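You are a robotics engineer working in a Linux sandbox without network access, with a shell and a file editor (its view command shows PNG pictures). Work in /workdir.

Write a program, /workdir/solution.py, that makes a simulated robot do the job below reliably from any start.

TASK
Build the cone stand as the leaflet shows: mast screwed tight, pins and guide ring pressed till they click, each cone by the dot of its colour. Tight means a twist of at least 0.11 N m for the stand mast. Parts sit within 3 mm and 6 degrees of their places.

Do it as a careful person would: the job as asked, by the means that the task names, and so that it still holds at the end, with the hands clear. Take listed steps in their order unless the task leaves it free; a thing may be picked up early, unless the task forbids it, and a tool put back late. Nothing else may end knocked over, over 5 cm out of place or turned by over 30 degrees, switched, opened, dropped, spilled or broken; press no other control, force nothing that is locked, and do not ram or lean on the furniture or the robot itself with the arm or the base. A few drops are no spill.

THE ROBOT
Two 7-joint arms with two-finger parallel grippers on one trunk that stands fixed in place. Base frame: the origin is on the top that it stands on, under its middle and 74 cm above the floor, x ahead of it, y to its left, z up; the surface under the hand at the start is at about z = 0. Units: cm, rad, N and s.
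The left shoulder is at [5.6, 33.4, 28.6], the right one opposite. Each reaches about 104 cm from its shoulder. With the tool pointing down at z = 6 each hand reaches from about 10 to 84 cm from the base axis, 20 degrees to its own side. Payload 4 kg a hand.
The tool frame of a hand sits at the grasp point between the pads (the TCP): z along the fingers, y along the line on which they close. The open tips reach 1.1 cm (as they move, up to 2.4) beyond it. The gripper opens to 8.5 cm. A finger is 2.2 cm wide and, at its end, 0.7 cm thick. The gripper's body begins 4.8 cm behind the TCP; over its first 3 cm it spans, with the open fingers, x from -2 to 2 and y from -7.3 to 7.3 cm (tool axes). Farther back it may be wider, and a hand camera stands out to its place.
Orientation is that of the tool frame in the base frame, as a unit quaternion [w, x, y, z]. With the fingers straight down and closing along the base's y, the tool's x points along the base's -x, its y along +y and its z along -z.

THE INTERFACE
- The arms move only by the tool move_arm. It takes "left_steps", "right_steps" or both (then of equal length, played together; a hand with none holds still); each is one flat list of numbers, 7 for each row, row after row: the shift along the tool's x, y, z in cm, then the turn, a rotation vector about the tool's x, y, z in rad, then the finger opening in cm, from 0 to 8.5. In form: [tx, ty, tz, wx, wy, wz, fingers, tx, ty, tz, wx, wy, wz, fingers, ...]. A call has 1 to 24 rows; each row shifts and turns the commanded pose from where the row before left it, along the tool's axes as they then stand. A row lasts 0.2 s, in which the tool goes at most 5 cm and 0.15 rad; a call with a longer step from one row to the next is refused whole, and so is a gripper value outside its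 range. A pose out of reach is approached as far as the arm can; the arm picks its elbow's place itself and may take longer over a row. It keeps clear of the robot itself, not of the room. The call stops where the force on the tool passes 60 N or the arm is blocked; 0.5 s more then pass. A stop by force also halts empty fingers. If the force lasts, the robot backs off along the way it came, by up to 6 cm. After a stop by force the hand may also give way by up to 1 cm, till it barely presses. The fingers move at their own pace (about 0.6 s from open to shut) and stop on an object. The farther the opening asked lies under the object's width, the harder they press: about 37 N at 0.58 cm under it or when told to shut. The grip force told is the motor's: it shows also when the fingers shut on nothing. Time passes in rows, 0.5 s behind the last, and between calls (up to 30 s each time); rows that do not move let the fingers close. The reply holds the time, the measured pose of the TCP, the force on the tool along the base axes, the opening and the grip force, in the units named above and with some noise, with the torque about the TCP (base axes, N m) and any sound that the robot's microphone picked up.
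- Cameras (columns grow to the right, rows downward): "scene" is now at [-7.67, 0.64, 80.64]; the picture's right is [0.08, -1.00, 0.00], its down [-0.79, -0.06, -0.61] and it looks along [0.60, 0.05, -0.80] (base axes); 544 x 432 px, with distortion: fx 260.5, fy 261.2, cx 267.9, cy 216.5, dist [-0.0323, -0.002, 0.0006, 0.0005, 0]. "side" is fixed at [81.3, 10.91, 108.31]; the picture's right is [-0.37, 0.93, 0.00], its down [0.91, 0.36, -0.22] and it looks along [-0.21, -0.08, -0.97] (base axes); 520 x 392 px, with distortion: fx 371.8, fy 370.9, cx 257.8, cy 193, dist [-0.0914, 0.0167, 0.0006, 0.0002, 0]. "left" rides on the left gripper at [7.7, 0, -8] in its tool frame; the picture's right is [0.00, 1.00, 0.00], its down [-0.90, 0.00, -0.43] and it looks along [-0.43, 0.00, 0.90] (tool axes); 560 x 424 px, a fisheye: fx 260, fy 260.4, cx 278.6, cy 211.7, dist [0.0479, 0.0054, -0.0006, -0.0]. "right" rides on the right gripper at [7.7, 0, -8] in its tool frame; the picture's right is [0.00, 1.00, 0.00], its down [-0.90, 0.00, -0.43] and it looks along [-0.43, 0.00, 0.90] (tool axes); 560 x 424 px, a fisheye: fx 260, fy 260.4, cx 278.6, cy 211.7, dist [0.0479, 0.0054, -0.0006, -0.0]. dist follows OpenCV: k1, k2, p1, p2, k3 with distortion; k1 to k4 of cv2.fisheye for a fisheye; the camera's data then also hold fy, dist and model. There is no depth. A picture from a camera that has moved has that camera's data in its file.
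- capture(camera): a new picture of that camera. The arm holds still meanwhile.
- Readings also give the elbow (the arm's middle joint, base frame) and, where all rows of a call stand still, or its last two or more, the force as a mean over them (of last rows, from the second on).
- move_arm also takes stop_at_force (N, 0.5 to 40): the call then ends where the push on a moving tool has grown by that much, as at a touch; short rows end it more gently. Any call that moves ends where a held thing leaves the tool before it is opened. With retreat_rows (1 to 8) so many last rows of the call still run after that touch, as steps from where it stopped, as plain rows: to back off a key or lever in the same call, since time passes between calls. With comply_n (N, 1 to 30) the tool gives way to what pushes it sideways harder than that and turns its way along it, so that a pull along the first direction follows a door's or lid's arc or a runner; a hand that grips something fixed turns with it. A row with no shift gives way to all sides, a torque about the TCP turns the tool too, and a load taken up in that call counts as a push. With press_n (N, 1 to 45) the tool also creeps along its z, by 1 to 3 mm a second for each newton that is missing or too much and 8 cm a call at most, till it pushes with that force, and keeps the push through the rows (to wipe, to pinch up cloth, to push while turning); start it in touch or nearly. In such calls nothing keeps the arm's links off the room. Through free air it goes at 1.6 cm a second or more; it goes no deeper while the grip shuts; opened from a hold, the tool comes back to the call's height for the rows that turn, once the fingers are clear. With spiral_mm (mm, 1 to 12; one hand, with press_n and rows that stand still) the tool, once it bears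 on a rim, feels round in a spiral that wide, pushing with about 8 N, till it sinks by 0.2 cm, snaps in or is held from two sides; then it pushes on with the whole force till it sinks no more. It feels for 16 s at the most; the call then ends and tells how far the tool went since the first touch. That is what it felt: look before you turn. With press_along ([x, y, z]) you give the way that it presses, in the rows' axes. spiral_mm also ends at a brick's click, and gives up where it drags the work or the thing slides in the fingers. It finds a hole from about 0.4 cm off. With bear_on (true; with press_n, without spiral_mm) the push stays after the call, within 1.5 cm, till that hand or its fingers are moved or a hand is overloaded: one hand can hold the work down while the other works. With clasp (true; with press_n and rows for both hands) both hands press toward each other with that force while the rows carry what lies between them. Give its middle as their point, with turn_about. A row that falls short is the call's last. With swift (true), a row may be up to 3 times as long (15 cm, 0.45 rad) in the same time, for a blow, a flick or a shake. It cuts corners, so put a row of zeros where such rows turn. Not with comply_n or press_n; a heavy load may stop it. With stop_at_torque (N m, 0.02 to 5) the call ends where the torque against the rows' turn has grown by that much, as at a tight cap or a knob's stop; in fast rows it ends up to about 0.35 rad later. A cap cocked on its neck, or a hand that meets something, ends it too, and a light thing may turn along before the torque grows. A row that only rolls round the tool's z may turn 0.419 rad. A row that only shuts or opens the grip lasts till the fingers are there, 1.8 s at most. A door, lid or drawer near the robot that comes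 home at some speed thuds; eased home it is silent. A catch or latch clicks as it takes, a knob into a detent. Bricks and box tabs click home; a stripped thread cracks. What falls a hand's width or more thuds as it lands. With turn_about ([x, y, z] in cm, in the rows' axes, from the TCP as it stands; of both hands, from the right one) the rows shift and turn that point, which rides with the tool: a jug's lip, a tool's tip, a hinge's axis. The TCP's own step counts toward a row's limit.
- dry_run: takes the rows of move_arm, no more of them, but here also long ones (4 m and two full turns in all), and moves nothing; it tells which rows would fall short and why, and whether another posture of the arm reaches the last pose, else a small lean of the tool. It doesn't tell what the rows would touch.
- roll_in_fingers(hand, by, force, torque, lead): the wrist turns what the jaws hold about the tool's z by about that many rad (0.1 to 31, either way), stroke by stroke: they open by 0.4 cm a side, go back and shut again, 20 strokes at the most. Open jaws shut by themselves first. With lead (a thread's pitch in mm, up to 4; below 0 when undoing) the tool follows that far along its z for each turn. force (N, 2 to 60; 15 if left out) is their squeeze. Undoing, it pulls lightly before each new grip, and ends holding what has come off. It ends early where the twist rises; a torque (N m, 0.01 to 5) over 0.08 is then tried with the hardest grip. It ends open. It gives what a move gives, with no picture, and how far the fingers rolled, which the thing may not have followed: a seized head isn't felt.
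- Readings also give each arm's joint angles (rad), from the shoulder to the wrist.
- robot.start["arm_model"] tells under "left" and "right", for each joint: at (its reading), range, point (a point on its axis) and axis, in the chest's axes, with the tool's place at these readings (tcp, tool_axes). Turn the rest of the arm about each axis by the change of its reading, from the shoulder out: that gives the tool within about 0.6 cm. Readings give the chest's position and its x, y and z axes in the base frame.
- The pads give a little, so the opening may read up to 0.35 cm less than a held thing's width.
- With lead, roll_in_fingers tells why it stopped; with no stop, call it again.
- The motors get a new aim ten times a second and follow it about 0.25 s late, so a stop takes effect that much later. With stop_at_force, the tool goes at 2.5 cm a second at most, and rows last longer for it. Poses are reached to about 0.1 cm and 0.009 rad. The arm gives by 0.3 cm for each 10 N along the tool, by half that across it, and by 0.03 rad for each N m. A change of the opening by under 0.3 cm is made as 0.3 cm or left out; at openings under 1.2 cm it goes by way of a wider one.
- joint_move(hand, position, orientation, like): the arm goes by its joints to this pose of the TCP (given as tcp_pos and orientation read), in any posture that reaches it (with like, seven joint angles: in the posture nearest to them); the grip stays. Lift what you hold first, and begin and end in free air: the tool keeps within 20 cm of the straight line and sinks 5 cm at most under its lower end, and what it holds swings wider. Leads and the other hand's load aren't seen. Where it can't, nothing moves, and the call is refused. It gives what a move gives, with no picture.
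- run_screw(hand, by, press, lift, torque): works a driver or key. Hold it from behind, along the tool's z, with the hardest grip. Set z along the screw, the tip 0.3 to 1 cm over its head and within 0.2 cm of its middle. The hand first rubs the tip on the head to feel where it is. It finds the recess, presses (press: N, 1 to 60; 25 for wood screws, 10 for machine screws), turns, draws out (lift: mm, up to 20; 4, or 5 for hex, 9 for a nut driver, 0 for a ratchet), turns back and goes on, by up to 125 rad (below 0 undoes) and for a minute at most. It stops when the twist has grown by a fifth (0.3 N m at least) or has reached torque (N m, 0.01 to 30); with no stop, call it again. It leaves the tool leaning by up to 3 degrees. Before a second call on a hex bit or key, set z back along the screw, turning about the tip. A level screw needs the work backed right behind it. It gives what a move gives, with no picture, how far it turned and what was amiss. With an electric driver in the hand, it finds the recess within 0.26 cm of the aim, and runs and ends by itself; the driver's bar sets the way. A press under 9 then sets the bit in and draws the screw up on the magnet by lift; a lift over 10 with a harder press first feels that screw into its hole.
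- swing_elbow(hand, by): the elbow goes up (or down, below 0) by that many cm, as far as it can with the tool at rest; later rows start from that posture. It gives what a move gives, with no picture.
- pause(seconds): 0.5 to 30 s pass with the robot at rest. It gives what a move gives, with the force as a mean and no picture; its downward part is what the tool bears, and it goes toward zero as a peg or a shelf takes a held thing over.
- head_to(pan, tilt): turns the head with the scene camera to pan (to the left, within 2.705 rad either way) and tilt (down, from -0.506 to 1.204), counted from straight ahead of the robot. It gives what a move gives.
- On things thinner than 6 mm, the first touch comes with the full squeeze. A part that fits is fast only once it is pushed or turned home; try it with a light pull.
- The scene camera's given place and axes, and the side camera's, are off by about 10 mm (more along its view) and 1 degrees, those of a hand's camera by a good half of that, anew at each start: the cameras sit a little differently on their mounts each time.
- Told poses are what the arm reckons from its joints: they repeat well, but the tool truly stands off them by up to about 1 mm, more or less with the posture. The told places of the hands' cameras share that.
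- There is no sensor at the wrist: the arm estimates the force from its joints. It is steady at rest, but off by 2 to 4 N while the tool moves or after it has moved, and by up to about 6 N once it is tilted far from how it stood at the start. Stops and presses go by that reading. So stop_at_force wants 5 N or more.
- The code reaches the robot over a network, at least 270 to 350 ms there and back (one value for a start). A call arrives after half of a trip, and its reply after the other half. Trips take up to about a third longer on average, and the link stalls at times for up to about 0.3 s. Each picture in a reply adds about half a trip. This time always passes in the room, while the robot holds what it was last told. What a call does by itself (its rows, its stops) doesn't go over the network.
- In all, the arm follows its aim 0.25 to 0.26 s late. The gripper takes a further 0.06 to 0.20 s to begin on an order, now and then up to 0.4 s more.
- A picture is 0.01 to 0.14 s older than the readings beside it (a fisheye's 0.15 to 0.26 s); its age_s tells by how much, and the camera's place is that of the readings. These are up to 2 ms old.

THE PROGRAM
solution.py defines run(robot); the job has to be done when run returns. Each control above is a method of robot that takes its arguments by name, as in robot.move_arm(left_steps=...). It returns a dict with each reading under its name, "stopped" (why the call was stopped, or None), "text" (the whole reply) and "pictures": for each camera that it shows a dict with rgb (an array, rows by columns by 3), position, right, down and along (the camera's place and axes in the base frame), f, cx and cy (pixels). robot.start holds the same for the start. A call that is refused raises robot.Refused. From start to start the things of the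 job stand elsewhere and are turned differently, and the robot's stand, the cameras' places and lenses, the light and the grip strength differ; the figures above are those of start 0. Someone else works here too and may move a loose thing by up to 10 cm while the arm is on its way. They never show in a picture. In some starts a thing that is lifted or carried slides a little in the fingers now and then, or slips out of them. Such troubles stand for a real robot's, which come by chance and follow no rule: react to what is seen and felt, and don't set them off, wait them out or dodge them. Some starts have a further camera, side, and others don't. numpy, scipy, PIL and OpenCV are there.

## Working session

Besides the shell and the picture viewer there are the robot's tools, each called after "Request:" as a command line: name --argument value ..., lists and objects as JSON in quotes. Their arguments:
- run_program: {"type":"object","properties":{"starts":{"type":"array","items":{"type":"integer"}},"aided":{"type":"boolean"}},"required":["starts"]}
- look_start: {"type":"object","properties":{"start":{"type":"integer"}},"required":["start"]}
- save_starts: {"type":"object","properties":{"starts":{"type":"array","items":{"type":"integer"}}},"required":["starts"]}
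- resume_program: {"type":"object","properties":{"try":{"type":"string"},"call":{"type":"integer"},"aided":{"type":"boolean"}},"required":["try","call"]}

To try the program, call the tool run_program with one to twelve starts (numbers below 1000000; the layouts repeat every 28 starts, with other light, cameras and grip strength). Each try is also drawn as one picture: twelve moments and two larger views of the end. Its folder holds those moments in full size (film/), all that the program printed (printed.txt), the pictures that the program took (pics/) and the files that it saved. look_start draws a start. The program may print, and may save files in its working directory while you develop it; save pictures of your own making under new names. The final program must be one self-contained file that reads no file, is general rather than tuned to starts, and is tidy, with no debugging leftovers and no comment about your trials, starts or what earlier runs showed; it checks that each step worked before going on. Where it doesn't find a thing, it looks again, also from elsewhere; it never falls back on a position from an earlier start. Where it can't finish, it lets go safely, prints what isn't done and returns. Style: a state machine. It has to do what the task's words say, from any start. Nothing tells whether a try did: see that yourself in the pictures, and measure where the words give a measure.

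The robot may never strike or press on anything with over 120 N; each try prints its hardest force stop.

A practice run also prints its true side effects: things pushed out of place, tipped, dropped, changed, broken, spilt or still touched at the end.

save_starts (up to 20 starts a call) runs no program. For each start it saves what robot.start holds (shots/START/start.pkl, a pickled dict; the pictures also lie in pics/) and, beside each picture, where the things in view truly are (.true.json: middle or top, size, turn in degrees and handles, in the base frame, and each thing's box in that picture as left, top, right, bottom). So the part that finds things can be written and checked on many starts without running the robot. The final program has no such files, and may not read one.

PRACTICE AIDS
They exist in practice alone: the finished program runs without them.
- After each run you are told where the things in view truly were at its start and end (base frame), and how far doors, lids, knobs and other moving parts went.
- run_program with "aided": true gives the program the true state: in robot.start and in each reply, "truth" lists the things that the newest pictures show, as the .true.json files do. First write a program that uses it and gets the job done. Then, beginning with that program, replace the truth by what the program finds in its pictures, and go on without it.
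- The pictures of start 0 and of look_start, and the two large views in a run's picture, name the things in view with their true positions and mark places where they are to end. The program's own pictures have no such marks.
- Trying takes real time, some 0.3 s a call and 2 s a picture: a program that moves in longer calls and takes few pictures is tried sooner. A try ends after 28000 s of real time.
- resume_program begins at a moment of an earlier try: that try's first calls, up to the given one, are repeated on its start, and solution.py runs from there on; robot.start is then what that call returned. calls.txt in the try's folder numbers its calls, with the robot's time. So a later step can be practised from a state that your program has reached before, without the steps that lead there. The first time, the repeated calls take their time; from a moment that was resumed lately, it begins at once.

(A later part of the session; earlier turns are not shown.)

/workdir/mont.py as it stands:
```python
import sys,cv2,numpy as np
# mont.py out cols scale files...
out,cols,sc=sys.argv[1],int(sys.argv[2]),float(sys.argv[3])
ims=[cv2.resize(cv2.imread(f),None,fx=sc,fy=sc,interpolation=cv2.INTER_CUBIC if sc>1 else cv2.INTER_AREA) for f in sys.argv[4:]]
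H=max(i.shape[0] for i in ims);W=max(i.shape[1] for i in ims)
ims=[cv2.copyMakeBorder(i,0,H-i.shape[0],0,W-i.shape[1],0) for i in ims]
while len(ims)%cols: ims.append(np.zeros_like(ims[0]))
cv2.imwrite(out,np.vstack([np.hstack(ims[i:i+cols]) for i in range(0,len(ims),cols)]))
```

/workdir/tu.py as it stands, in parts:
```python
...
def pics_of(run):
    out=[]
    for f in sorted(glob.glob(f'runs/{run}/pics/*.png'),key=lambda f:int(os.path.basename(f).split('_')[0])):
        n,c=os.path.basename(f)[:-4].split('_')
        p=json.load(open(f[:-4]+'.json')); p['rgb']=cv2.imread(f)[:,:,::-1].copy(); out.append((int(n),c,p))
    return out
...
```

```bash
cd /workdir; cat runs/013_start1/printed.txt
```

```text
zero meas [40.21, 22.27, 28.21] [0.0, 0.0, 1.0, -0.002] err [0. 0. 0.] [0. 0. 0.] [-0.667, 0.48, -1.403, 1.749, 0.485, 1.333, 2.304]
big meas [40.2, 22.21, 22.19] [-0.002, 0.15, 0.989, -0.002] err [-0.   -0.04  0.02] [1. 5. 1.] [-0.616, 0.606, -1.395, 1.874, 0.632, 1.222, 2.457]
x.02 meas [40.21, 22.23, 22.23] [-0.002, 0.15, 0.989, -0.002] err [-0.02 -0.02 -0.02] [1. 5. 1.] [-0.618, 0.604, -1.395, 1.874, 0.632, 1.222, 2.456]
x.02 meas [40.21, 22.23, 22.22] [-0.002, 0.15, 0.989, -0.002] err [-0.04 -0.02 -0.01] [1. 5. 1.] [-0.618, 0.604, -1.395, 1.874, 0.632, 1.222, 2.456]
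x.02 meas [40.21, 22.23, 22.22] [-0.002, 0.15, 0.989, -0.002] err [-0.06 -0.02 -0.01] [1. 5. 1.] [-0.618, 0.604, -1.395, 1.874, 0.632, 1.222, 2.456]
x.02 meas [40.21, 22.23, 22.22] [-0.002, 0.15, 0.989, -0.002] err [-0.08 -0.02 -0.01] [1. 5. 1.] [-0.618, 0.604, -1.395, 1.874, 0.632, 1.222, 2.456]
x.02 meas [40.13, 22.28, 22.23] [-0.002, 0.15, 0.989, -0.002] err [-0.01  0.01 -0.02] [1. 5. 1.] [-0.621, 0.604, -1.396, 1.878, 0.63, 1.22, 2.456]
x.02 meas [40.14, 22.26, 22.23] [-0.002, 0.15, 0.989, -0.002] err [-0.05 -0.01 -0.02] [1. 5. 1.] [-0.62, 0.604, -1.396, 1.878, 0.632, 1.22, 2.456]
x.02 meas [40.14, 22.26, 22.23] [-0.002, 0.15, 0.989, -0.002] err [-0.07 -0.01 -0.02] [1. 5. 1.] [-0.62, 0.604, -1.396, 1.878, 0.632, 1.22, 2.456]
x.02 meas [40.14, 22.26, 22.23] [-0.002, 0.15, 0.989, -0.002] err [-0.09 -0.01 -0.02] [1. 5. 1.] [-0.62, 0.604, -1.396, 1.878, 0.632, 1.22, 2.456]
x.02 meas [40.03, 22.27, 22.22] [-0.002, 0.15, 0.989, -0.002] err [-0.   -0.03 -0.01] [1. 5. 1.] [-0.621, 0.602, -1.398, 1.88, 0.63, 1.218, 2.456]
x.02 meas [40.03, 22.27, 22.22] [-0.002, 0.15, 0.989, -0.002] err [-0.02 -0.03 -0.01] [1. 5. 1.] [-0.621, 0.602, -1.398, 1.88, 0.63, 1.218, 2.456]
x.02 meas [40.03, 22.27, 22.22] [-0.002, 0.15, 0.989, -0.002] err [-0.04 -0.03 -0.01] [1. 5. 1.] [-0.621, 0.602, -1.398, 1.88, 0.63, 1.218, 2.456]
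x.02 meas [40.03, 22.27, 22.22] [-0.002, 0.15, 0.989, -0.002] err [-0.06 -0.03 -0.01] [1. 5. 1.] [-0.621, 0.602, -1.398, 1.88, 0.63, 1.218, 2.456]
x.02 meas [40.03, 22.27, 22.22] [-0.002, 0.15, 0.989, -0.002] err [-0.08 -0.03 -0.01] [1. 5. 1.] [-0.621, 0.602, -1.398, 1.88, 0.63, 1.218, 2.456]
x.02 meas [39.96, 22.32, 22.2] [-0.002, 0.15, 0.989, -0.002] err [-0.02 -0.    0.01] [1. 5. 1.] [-0.625, 0.6, -1.4, 1.883, 0.63, 1.218, 2.456]
-x.02 meas [39.96, 22.32, 22.19] [-0.002, 0.15, 0.989, -0.002] err [ 0.   -0.    0.02] [1. 5. 1.] [-0.625, 0.602, -1.4, 1.883, 0.63, 1.218, 2.456]
-x.02 meas [39.96, 22.32, 22.19] [-0.002, 0.15, 0.989, -0.002] err [ 0.02 -0.    0.02] [1. 5. 1.] [-0.625, 0.6, -1.4, 1.883, 0.63, 1.218, 2.456]
-x.02 meas [39.96, 22.32, 22.19] [-0.002, 0.15, 0.989, -0.002] err [ 0.04 -0.    0.02] [1. 5. 1.] [-0.625, 0.6, -1.4, 1.883, 0.63, 1.218, 2.456]
-x.02 meas [40.08, 22.31, 22.2] [-0.002, 0.15, 0.989, -0.002] err [-0.06  0.02  0.01] [1. 5. 1.] [-0.623, 0.602, -1.396, 1.88, 0.63, 1.22, 2.456]
-x.02 meas [40.08, 22.31, 22.2] [-0.002, 0.15, 0.989, -0.002] err [-0.04  0.02  0.01] [1. 5. 1.] [-0.623, 0.602, -1.396, 1.88, 0.63, 1.218, 2.456]
-x.02 meas [40.08, 22.31, 22.2] [-0.002, 0.15, 0.989, -0.002] err [-0.02  0.02  0.01] [1. 5. 1.] [-0.623, 0.602, -1.396, 1.88, 0.63, 1.218, 2.456]
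-x.02 meas [40.08, 22.31, 22.2] [-0.002, 0.15, 0.989, -0.002] err [0.   0.02 0.01] [1. 5. 1.] [-0.623, 0.602, -1.396, 1.88, 0.63, 1.22, 2.456]
-x.02 meas [40.08, 22.31, 22.2] [-0.002, 0.15, 0.989, -0.002] err [0.02 0.02 0.01] [1. 5. 1.] [-0.623, 0.602, -1.396, 1.88, 0.63, 1.22, 2.456]
r.002 meas [40.08, 22.31, 22.2] [-0.002, 0.15, 0.989, -0.002] err [0.02 0.02 0.01] [-1.  5.  1.] [-0.623, 0.602, -1.396, 1.88, 0.63, 1.22, 2.456]
r.002 meas [40.08, 22.31, 22.2] [-0.002, 0.15, 0.989, -0.002] err [0.02 0.02 0.01] [-3.  5.  1.] [-0.623, 0.602, -1.396, 1.88, 0.63, 1.22, 2.456]
r.002 meas [40.08, 22.31, 22.2] [-0.002, 0.15, 0.989, -0.002] err [0.02 0.02 0.01] [-5.  5.  1.] [-0.623, 0.602, -1.396, 1.88, 0.63, 1.218, 2.456]
r.002 meas [40.08, 22.32, 22.22] [-0.001, 0.149, 0.989, -0.007] err [ 0.03  0.03 -0.01] [ 2.  1. -1.] [-0.634, 0.606, -1.403, 1.881, 0.628, 1.215, 2.461]
r.002 meas [40.09, 22.3, 22.22] [-0.001, 0.149, 0.989, -0.007] err [ 0.01  0.02 -0.01] [ 0.  1. -1.] [-0.632, 0.606, -1.403, 1.881, 0.628, 1.215, 2.461]
r.002 meas [40.09, 22.3, 22.22] [-0.001, 0.15, 0.989, -0.006] err [ 0.01  0.02 -0.01] [-4.  1.  1.] [-0.632, 0.606, -1.403, 1.881, 0.628, 1.215, 2.461]
r.002 meas [40.09, 22.3, 22.22] [-0.001, 0.15, 0.989, -0.006] err [ 0.01  0.02 -0.01] [-6.  1.  1.] [-0.632, 0.606, -1.403, 1.881, 0.628, 1.215, 2.461]
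r.002 meas [40.09, 22.32, 22.22] [-0.001, 0.15, 0.989, -0.01] err [ 0.02  0.04 -0.01] [0. 0. 1.] [-0.644, 0.607, -1.41, 1.883, 0.627, 1.208, 2.466]
r.002 meas [40.09, 22.31, 22.22] [-0.001, 0.15, 0.989, -0.01] err [ 0.01  0.03 -0.01] [-2.  0.  1.] [-0.642, 0.607, -1.408, 1.883, 0.627, 1.208, 2.466]
r.002 meas [40.09, 22.31, 22.22] [-0.001, 0.15, 0.989, -0.01] err [ 0.01  0.03 -0.01] [-4.  0.  1.] [-0.642, 0.607, -1.408, 1.883, 0.627, 1.208, 2.466]
r.002 meas [40.09, 22.31, 22.22] [-0.001, 0.15, 0.989, -0.01] err [ 0.01  0.03 -0.01] [-6.  0.  1.] [-0.642, 0.607, -1.408, 1.883, 0.627, 1.208, 2.466]
r.002 meas [40.09, 22.32, 22.22] [-0.001, 0.15, 0.989, -0.01] err [ 0.02  0.03 -0.01] [-8.  0.  1.] [-0.642, 0.607, -1.408, 1.883, 0.627, 1.208, 2.466]
r.002 meas [40.1, 22.31, 22.23] [0.0, 0.15, 0.989, -0.015] err [ 0.    0.03 -0.02] [-0. -3.  1.] [-0.653, 0.609, -1.415, 1.887, 0.623, 1.203, 2.471]
r.002 meas [40.09, 22.32, 22.22] [0.0, 0.15, 0.989, -0.015] err [ 0.02  0.03 -0.01] [-2. -3.  1.] [-0.653, 0.609, -1.415, 1.887, 0.623, 1.203, 2.471]
-r.002 meas [40.09, 22.32, 22.22] [0.0, 0.15, 0.989, -0.015] err [ 0.02  0.03 -0.01] [-0. -3.  1.] [-0.653, 0.609, -1.415, 1.887, 0.623, 1.203, 2.471]
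-r.002 meas [40.09, 22.32, 22.22] [0.0, 0.15, 0.989, -0.015] err [ 0.02  0.03 -0.01] [ 2. -3.  1.] [-0.653, 0.609, -1.415, 1.887, 0.623, 1.203, 2.471]
-r.002 meas [40.09, 22.32, 22.22] [-0.001, 0.149, 0.989, -0.011] err [ 0.02  0.03 -0.01] [-4. -0. -1.] [-0.642, 0.607, -1.408, 1.883, 0.627, 1.208, 2.466]
-r.002 meas [40.09, 22.32, 22.22] [-0.001, 0.149, 0.989, -0.011] err [ 0.02  0.03 -0.01] [-2. -0. -1.] [-0.642, 0.607, -1.408, 1.885, 0.627, 1.208, 2.466]
-r.002 meas [40.09, 22.32, 22.22] [-0.001, 0.149, 0.989, -0.011] err [ 0.02  0.04 -0.01] [ 0. -0. -1.] [-0.642, 0.607, -1.408, 1.885, 0.627, 1.208, 2.466]
-r.002 meas [40.09, 22.32, 22.22] [-0.001, 0.149, 0.989, -0.011] err [ 0.02  0.04 -0.01] [ 2. -0. -1.] [-0.642, 0.607, -1.408, 1.885, 0.627, 1.208, 2.466]
-r.002 meas [40.09, 22.32, 22.22] [-0.001, 0.149, 0.989, -0.011] err [ 0.02  0.04 -0.01] [ 4. -0. -1.] [-0.642, 0.607, -1.408, 1.885, 0.627, 1.208, 2.466]
-r.002 meas [40.09, 22.3, 22.21] [-0.001, 0.15, 0.989, -0.006] err [ 0.01  0.02 -0.  ] [-4.  1.  1.] [-0.632, 0.606, -1.403, 1.881, 0.628, 1.213, 2.461]
zero meas [40.09, 22.31, 22.21] [-0.001, 0.15, 0.989, -0.006] err [ 0.01  0.03 -0.  ] [-4.  1.  1.] [-0.632, 0.606, -1.403, 1.881, 0.628, 1.213, 2.461]
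zero meas [40.09, 22.31, 22.21] [-0.001, 0.15, 0.989, -0.006] err [ 0.01  0.03 -0.  ] [-4.  1.  1.] [-0.632, 0.606, -1.403, 1.881, 0.628, 1.213, 2.461]
shift meas [40.0, 22.2, 21.84] [-0.001, 0.15, 0.989, -0.006] err [ 0.   -0.03  0.05] [-4.  1.  1.] [-0.625, 0.607, -1.396, 1.89, 0.634, 1.204, 2.452]
shift meas [39.88, 21.98, 21.75] [-0.001, 0.15, 0.989, -0.006] err [ 0.   -0.01 -0.04] [-4.  1.  1.] [-0.62, 0.607, -1.395, 1.894, 0.634, 1.201, 2.447]
shift meas [39.42, 22.64, 22.05] [-0.001, 0.15, 0.989, -0.006] err [-0.02  0.01  0.01] [-4.  1.  1.] [-0.654, 0.597, -1.417, 1.906, 0.625, 1.201, 2.461]
shift meas [39.9, 22.17, 22.07] [-0.002, 0.15, 0.989, -0.007] err [ 0.02  0.01 -0.03] [-1.  3.  1.] [-0.628, 0.604, -1.401, 1.887, 0.628, 1.21, 2.454]
shift meas [40.98, 21.75, 22.61] [-0.002, 0.149, 0.989, -0.006] err [0.03 0.03 0.06] [-3.  3. -1.] [-0.599, 0.614, -1.386, 1.841, 0.63, 1.237, 2.463]
shift meas [41.28, 21.28, 22.82] [-0.001, 0.149, 0.989, -0.006] err [-0.03 -0.06  0.01] [-4.  1. -1.] [-0.581, 0.618, -1.379, 1.827, 0.63, 1.244, 2.457]
shift meas [41.25, 21.85, 22.9] [-0.001, 0.15, 0.989, -0.007] err [-0.04 -0.05 -0.01] [-2.  1.  1.] [-0.604, 0.616, -1.389, 1.833, 0.63, 1.244, 2.471]
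shift meas [40.48, 21.79, 22.72] [-0.001, 0.149, 0.989, -0.006] err [-0.01  0.   -0.  ] [-4.  1. -1.] [-0.613, 0.604, -1.398, 1.857, 0.625, 1.23, 2.461]
shift meas [40.09, 22.0, 23.02] [-0.001, 0.149, 0.989, -0.006] err [-0.03  0.03  0.07] [-4.  1. -1.] [-0.632, 0.595, -1.414, 1.864, 0.614, 1.234, 2.466]
shift meas [40.44, 21.62, 22.99] [-0.002, 0.149, 0.989, -0.006] err [-0.01  0.   -0.01] [-3.  3. -1.] [-0.609, 0.602, -1.401, 1.848, 0.618, 1.239, 2.461]
shift meas [40.95, 21.38, 23.02] [-0.002, 0.149, 0.989, -0.007] err [-0.06  0.03  0.04] [-1.  3. -1.] [-0.592, 0.609, -1.389, 1.834, 0.623, 1.244, 2.459]
shift meas [40.68, 21.49, 22.88] [-0.001, 0.15, 0.989, -0.006] err [-0.04 -0.05  0.  ] [-4.  1.  1.] [-0.6, 0.607, -1.395, 1.845, 0.623, 1.237, 2.459]
shift meas [40.94, 21.41, 22.53] [-0.002, 0.15, 0.989, -0.006] err [ 0.01  0.02 -0.04] [-3.  3.  1.] [-0.588, 0.614, -1.382, 1.845, 0.632, 1.232, 2.454]
shift meas [40.08, 21.02, 21.71] [-0.001, 0.15, 0.989, -0.006] err [-0.03  0.04  0.03] [-4.  1.  1.] [-0.579, 0.609, -1.379, 1.881, 0.635, 1.201, 2.426]
both meas [39.51, 21.59, 21.56] [-0.022, 0.178, 0.984, 0.0] err [0.01 0.02 0.05] [ 0.  1. -1.] [-0.569, 0.635, -1.381, 1.866, 0.634, 1.253, 2.48]
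both meas [38.94, 22.52, 21.49] [-0.02, 0.188, 0.982, 0.017] err [-0.03  0.04 -0.03] [ 2.  4. -1.] [-0.579, 0.616, -1.388, 1.892, 0.648, 1.257, 2.489]
both meas [39.57, 22.49, 21.25] [-0.002, 0.181, 0.983, 0.004] err [ 0.    0.04 -0.03] [ 0. -1.  4.] [-0.616, 0.614, -1.401, 1.913, 0.658, 1.204, 2.484]
both meas [39.51, 21.84, 20.31] [-0.004, 0.177, 0.984, 0.013] err [ 0.04 -0.01  0.04] [-2. -3.  4.] [-0.559, 0.618, -1.361, 1.92, 0.675, 1.192, 2.438]
both meas [39.06, 22.74, 20.05] [-0.002, 0.183, 0.982, 0.045] err [-0.02  0.01  0.01] [ 0.  2. -5.] [-0.524, 0.595, -1.337, 1.941, 0.702, 1.208, 2.416]
both meas [38.55, 22.76, 19.15] [0.011, 0.198, 0.978, 0.064] err [-0.05  0.08 -0.01] [-2.  2. -3.] [-0.489, 0.578, -1.319, 1.991, 0.744, 1.176, 2.379]
both meas [38.85, 23.68, 19.15] [0.021, 0.182, 0.981, 0.07] err [0.01 0.03 0.02] [ 1. -1. -4.] [-0.513, 0.559, -1.314, 2.009, 0.756, 1.155, 2.36]
both meas [39.61, 23.76, 18.95] [0.027, 0.209, 0.976, 0.049] err [-0.03  0.03 -0.01] [ 1. -2. -1.] [-0.567, 0.585, -1.347, 2.011, 0.771, 1.127, 2.433]
both meas [40.04, 24.38, 19.31] [0.026, 0.223, 0.973, 0.061] err [-0.03  0.02 -0.07] [ 1. -4. -3.] [-0.564, 0.585, -1.344, 1.997, 0.78, 1.159, 2.463]
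both meas [39.82, 24.13, 19.89] [0.021, 0.236, 0.968, 0.083] err [-0.03  0.08 -0.01] [ 2. -2. -3.] [-0.511, 0.572, -1.332, 1.979, 0.782, 1.204, 2.461]
both meas [39.58, 23.6, 19.38] [0.033, 0.246, 0.963, 0.101] err [ 0.01 -0.05 -0.05] [-0.  3. -2.] [-0.456, 0.559, -1.307, 2.011, 0.819, 1.187, 2.414]
both meas [40.67, 23.2, 19.67] [0.034, 0.25, 0.962, 0.101] err [-0.01 -0.01  0.01] [-4.  3.  0.] [-0.436, 0.576, -1.295, 1.972, 0.826, 1.21, 2.433]
both meas [40.29, 23.2, 18.9] [0.02, 0.266, 0.959, 0.091] err [-0.02  0.03  0.01] [ 1. -4. -0.] [-0.443, 0.604, -1.3, 1.976, 0.822, 1.21, 2.468]
both meas [40.24, 23.78, 18.98] [0.026, 0.255, 0.96, 0.11] err [-0.07  0.09 -0.01] [4. 1. 1.] [-0.422, 0.581, -1.278, 1.991, 0.838, 1.211, 2.424]
updown meas [40.28, 24.03, 17.76] [0.026, 0.255, 0.96, 0.11] err [0.01 0.04 0.03] [4. 1. 1.] [-0.41, 0.6, -1.255, 2.014, 0.864, 1.185, 2.403]
updown meas [40.19, 23.76, 18.96] [0.026, 0.254, 0.961, 0.11] err [-0.04  0.04  0.  ] [ 4.  1. -1.] [-0.421, 0.581, -1.278, 1.993, 0.836, 1.21, 2.424]
updown meas [40.32, 24.0, 17.81] [0.027, 0.255, 0.96, 0.11] err [-0.04  0.04 -0.02] [ 3. -1.  1.] [-0.41, 0.599, -1.255, 2.011, 0.862, 1.185, 2.405]
updown meas [40.23, 23.77, 18.97] [0.027, 0.255, 0.96, 0.11] err [-0.07  0.07 -0.  ] [ 3. -1.  1.] [-0.421, 0.579, -1.276, 1.991, 0.836, 1.208, 2.426]
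updown meas [40.26, 24.01, 17.79] [0.026, 0.255, 0.96, 0.11] err [ 0.02  0.02 -0.  ] [4. 1. 1.] [-0.41, 0.597, -1.253, 2.014, 0.862, 1.183, 2.405]
updown meas [40.22, 23.78, 18.96] [0.026, 0.255, 0.96, 0.11] err [-0.05  0.07  0.01] [4. 1. 1.] [-0.421, 0.579, -1.274, 1.991, 0.836, 1.208, 2.426]
wiggle meas [40.18, 23.76, 18.98] [0.025, 0.253, 0.961, 0.11] err [ 0.02  0.04 -0.02] [ 4.  3. -3.] [-0.419, 0.579, -1.274, 1.99, 0.833, 1.21, 2.426]
wiggle meas [40.17, 23.75, 18.97] [0.025, 0.252, 0.961, 0.11] err [ 0.04  0.07 -0.01] [ 4.  3. -5.] [-0.419, 0.578, -1.272, 1.991, 0.833, 1.208, 2.424]
wiggle meas [40.26, 23.66, 18.89] [0.027, 0.252, 0.961, 0.114] err [-0.04  0.01  0.06] [-4.  2. -5.] [-0.405, 0.578, -1.264, 1.99, 0.838, 1.21, 2.414]
wiggle meas [40.22, 23.74, 18.98] [0.026, 0.252, 0.961, 0.113] err [ 0.01  0.03 -0.02] [-2.  3. -5.] [-0.41, 0.578, -1.267, 1.99, 0.834, 1.211, 2.423]
wiggle meas [40.19, 23.76, 19.0] [0.026, 0.252, 0.961, 0.112] err [ 0.04  0.   -0.04] [ 0.  2. -5.] [-0.414, 0.576, -1.267, 1.99, 0.833, 1.21, 2.423]
wiggle meas [40.24, 23.88, 18.97] [0.026, 0.253, 0.961, 0.112] err [-0.    0.08  0.02] [ 0.  2. -3.] [-0.417, 0.576, -1.269, 1.99, 0.833, 1.208, 2.428]
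wiggle meas [40.31, 23.84, 19.01] [0.027, 0.253, 0.96, 0.113] err [ 0.    0.05 -0.02] [-3.  1. -3.] [-0.415, 0.576, -1.267, 1.99, 0.834, 1.208, 2.428]
wiggle meas [40.3, 23.84, 19.0] [0.025, 0.254, 0.96, 0.111] err [-0.01  0.03 -0.02] [ 2.  3. -1.] [-0.415, 0.578, -1.267, 1.988, 0.831, 1.21, 2.433]
```

```bash
cd /workdir; cat > t13.py <<'EOF'
from tu import *
def caps(run):
    calls=[l.split() for l in open(f'runs/{run}/calls.txt')]
    idx=[int(c[0]) for c in calls if c[3]=='capture']
    return idx
for run in ('012_start1','012_start2','012_start4','012_start5'):
    print(run,[(n,c[0]) for n,c,p in pics_of(run)][20:64])
EOF
python t13.py; grep -n "capture" runs/012_start4/calls.txt | sed -n 18,60p | awk '{printf "%s ", $2}'
```

```text
012_start1 [(77, 'r'), (81, 'l'), (84, 'l'), (91, 'l'), (109, 'l'), (110, 'r'), (118, 'l'), (119, 'r'), (131, 'r'), (150, 'r'), (155, 'l'), (166, 'l'), (179, 'l'), (182, 'l'), (194, 'l'), (207, 'l'), (210, 'l'), (222, 'l'), (241, 'l'), (254, 'l'), (271, 'l'), (283, 'l'), (297, 'l'), (313, 'l')]
012_start2 [(79, 'r'), (83, 'r'), (86, 'l'), (90, 'l'), (93, 'l'), (97, 'l'), (103, 'l'), (121, 'l'), (122, 'r'), (131, 'l'), (132, 'r'), (144, 'r'), (167, 'r'), (196, 'l'), (199, 'l'), (202, 'l'), (206, 'l'), (209, 'l'), (212, 'l'), (215, 'l'), (218, 'l'), (222, 'r'), (225, 'r'), (228, 'r'), (233, 'l'), (236, 'l'), (240, 'r'), (243, 'r'), (246, 'r'), (254, 'l'), (257, 'l'), (260, 'l'), (263, 'l'), (267, 'l'), (270, 'l'), (273, 'l'), (276, 'l'), (279, 'r'), (282, 'r'), (286, 'r'), (291, 'l'), (294, 'l'), (297, 'r'), (301, 'r')]
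012_start4 [(86, 'r'), (99, 'l'), (100, 'r'), (112, 'r'), (132, 'r'), (137, 'l'), (150, 'l'), (163, 'l'), (166, 'l'), (176, 'l'), (189, 'l'), (192, 'l'), (205, 'l'), (218, 'l'), (221, 'l'), (232, 'l'), (245, 'l'), (250, 'r'), (264, 'r'), (276, 'r'), (280, 'r'), (292, 'r'), (304, 'r'), (307, 'r'), (316, 'r'), (327, 'r'), (330, 'r'), (343, 'r'), (350, 'r'), (354, 'r'), (365, 'r'), (377, 'r'), (380, 'r'), (388, 'r'), (399, 'r'), (402, 'r'), (413, 'r'), (424, 'r'), (428, 'r'), (437, 'r'), (441, 'r'), (446, 'r'), (450, 'r'), (454, 'r')]
012_start5 [(79, 'r'), (82, 'l'), (86, 'l'), (90, 'l'), (93, 'l'), (97, 'l'), (103, 'l'), (120, 'l'), (121, 'r'), (133, 'l'), (134, 'r'), (146, 'r'), (165, 'r'), (172, 'l'), (175, 'l'), (179, 'l'), (182, 'l'), (185, 'l'), (188, 'l'), (191, 'l'), (195, 'l'), (198, 'r'), (201, 'r'), (204, 'l'), (208, 'l'), (211, 'l'), (215, 'r'), (218, 'r'), (221, 'r'), (230, 'l'), (233, 'l'), (236, 'l'), (240, 'l'), (243, 'l'), (246, 'l'), (249, 'l'), (252, 'l'), (255, 'r'), (258, 'r'), (261, 'l'), (265, 'l'), (268, 'l'), (271, 'r'), (275, 'r')]
138.0 138.4 161.8 299.3 308.1 324.6 340.3 345.0 360.7 376.8 382.1 398.8 417.1 423.8 440.3 455.9 466.8 487.6 504.6 513.3 528.9 545.8 549.6 563.7 580.6 587.8 605.1 618.2 624.1 642.7 659.4 665.0 678.9 695.3 700.0 719.6 735.8 745.2 761.3 764.4 769.9 775.3 780.8 
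```

```bash
cd /workdir; cat > crop.py <<'EOF'
import sys,cv2,numpy as np,glob
# crop.py out cols scale x0 y0 x1 y1 run:n ...
out,cols,sc,x0,y0,x1,y1=sys.argv[1],int(sys.argv[2]),float(sys.argv[3]),*map(int,sys.argv[4:8])
ims=[]
for a in sys.argv[8:]:
    r,n=a.split(':'); f=glob.glob(f'runs/{r}/pics/{int(n):03d}_*.png')[0]
    im=cv2.resize(cv2.imread(f)[y0:y1,x0:x1],None,fx=sc,fy=sc,interpolation=cv2.INTER_CUBIC)
    cv2.putText(im,a[-12:],(3,14),0,0.5,(0,0,255),1); ims.append(im)
while len(ims)%cols: ims.append(np.zeros_like(ims[0]))
cv2.imwrite(out,np.vstack([np.hstack(ims[i:i+cols]) for i in range(0,len(ims),cols)]))
EOF
A=012_start1; B=012_start2; C=012_start4; D=012_start5
python crop.py v.png 6 3.5 238 150 320 290 $A:131 $B:144 $B:167 $C:112 $D:146 $A:166 $A:194 $A:222 $C:150 $C:176 $C:205 $C:232; python crop.py v2.png 4 2.4 190 140 370 310 $C:264 $C:292 $C:316 $C:343 $C:365 $C:388 $C:413 $C:437
```

```text
(no output)
```

View /workdir/v.png

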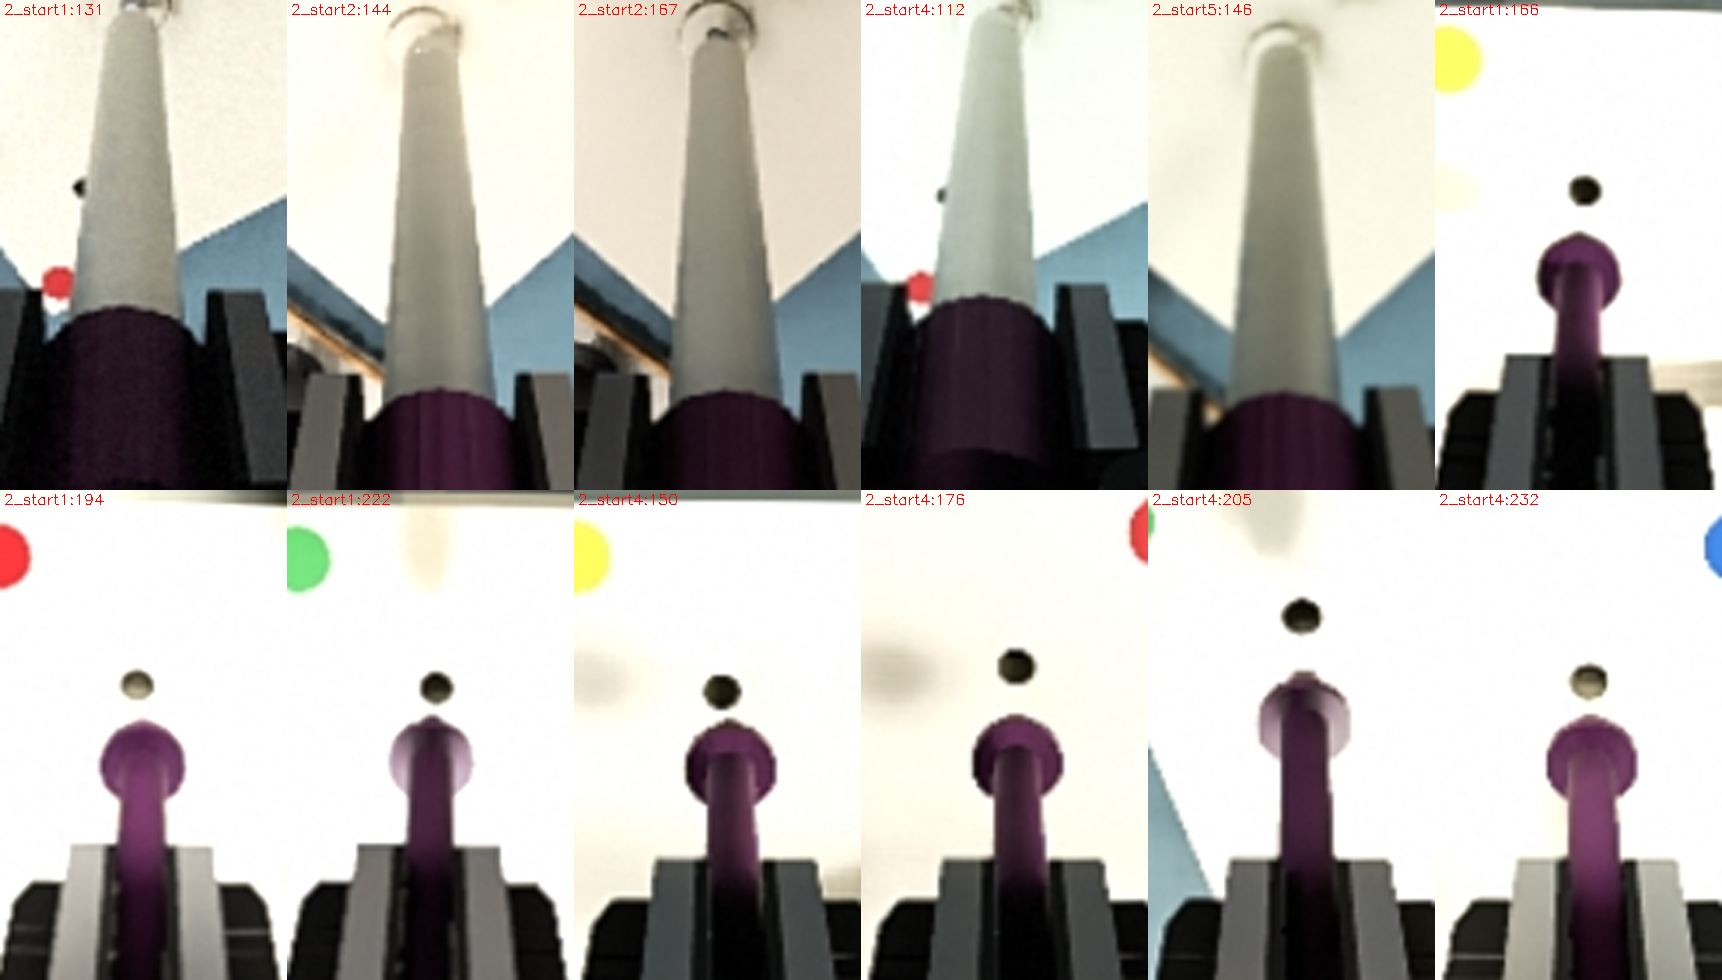

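View /workdir/v2.png

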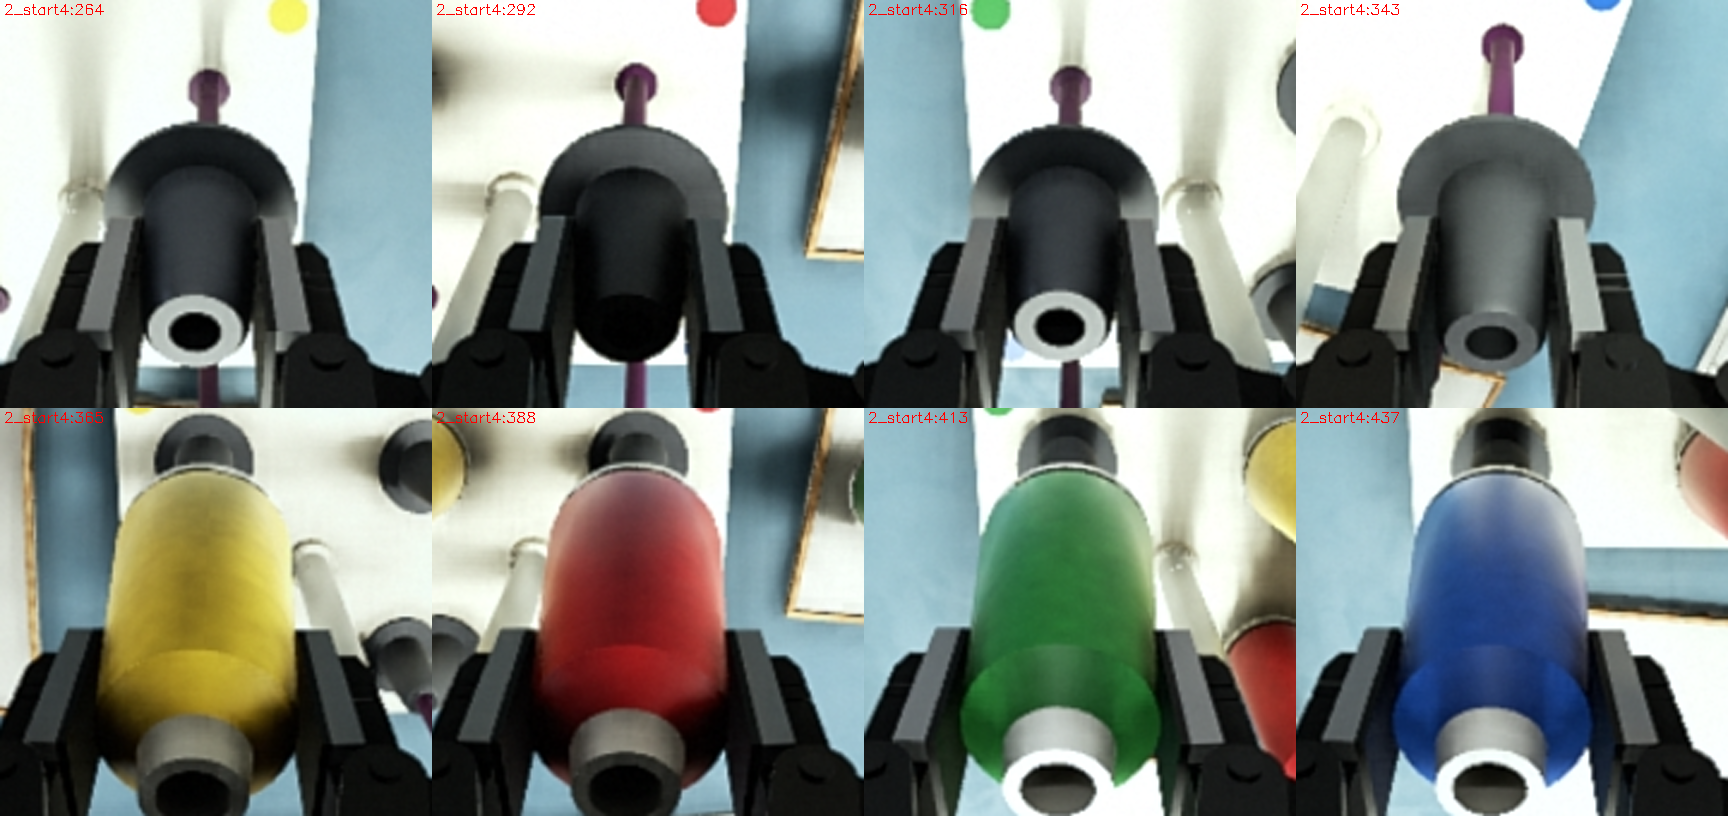

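```bash
cd /workdir; sed -n 140,160p runs/012_start2/calls.txt; ls runs/012_start2/film; python mont.py v.png 3 1.1 runs/012_start2/film/03* runs/012_start2/film/04* runs/012_start2/film/05* runs/012_start2/pics/144_right.png runs/012_start2/pics/167_right.png runs/012_start2/pics/196_left.png
```

```text
140 291.1 s move_arm
141 292.1 s move_arm
142 293.2 s move_arm
143 294.2 s move_arm
144 295.3 s move_arm
145 296.3 s move_arm
146 298.5 s move_arm
147 304.5 s move_arm
148 365.4 s roll_in_fingers
149 388.5 s roll_in_fingers
150 390.9 s roll_in_fingers
151 393.2 s roll_in_fingers
152 395.6 s roll_in_fingers
153 397.9 s roll_in_fingers
154 400.3 s roll_in_fingers
155 402.6 s roll_in_fingers
156 404.3 s move_arm
157 405.8 s move_arm
158 407.4 s move_arm
159 408.8 s move_arm
160 409.2 s dry_run
00_0s.png
01_27s.png
02_64s.png
03_89s.png
04_117s.png
05_177s.png
06_268s.png
07_389s.png
08_491s.png
09_607s.png
10_838s.png
11_963s.png
```

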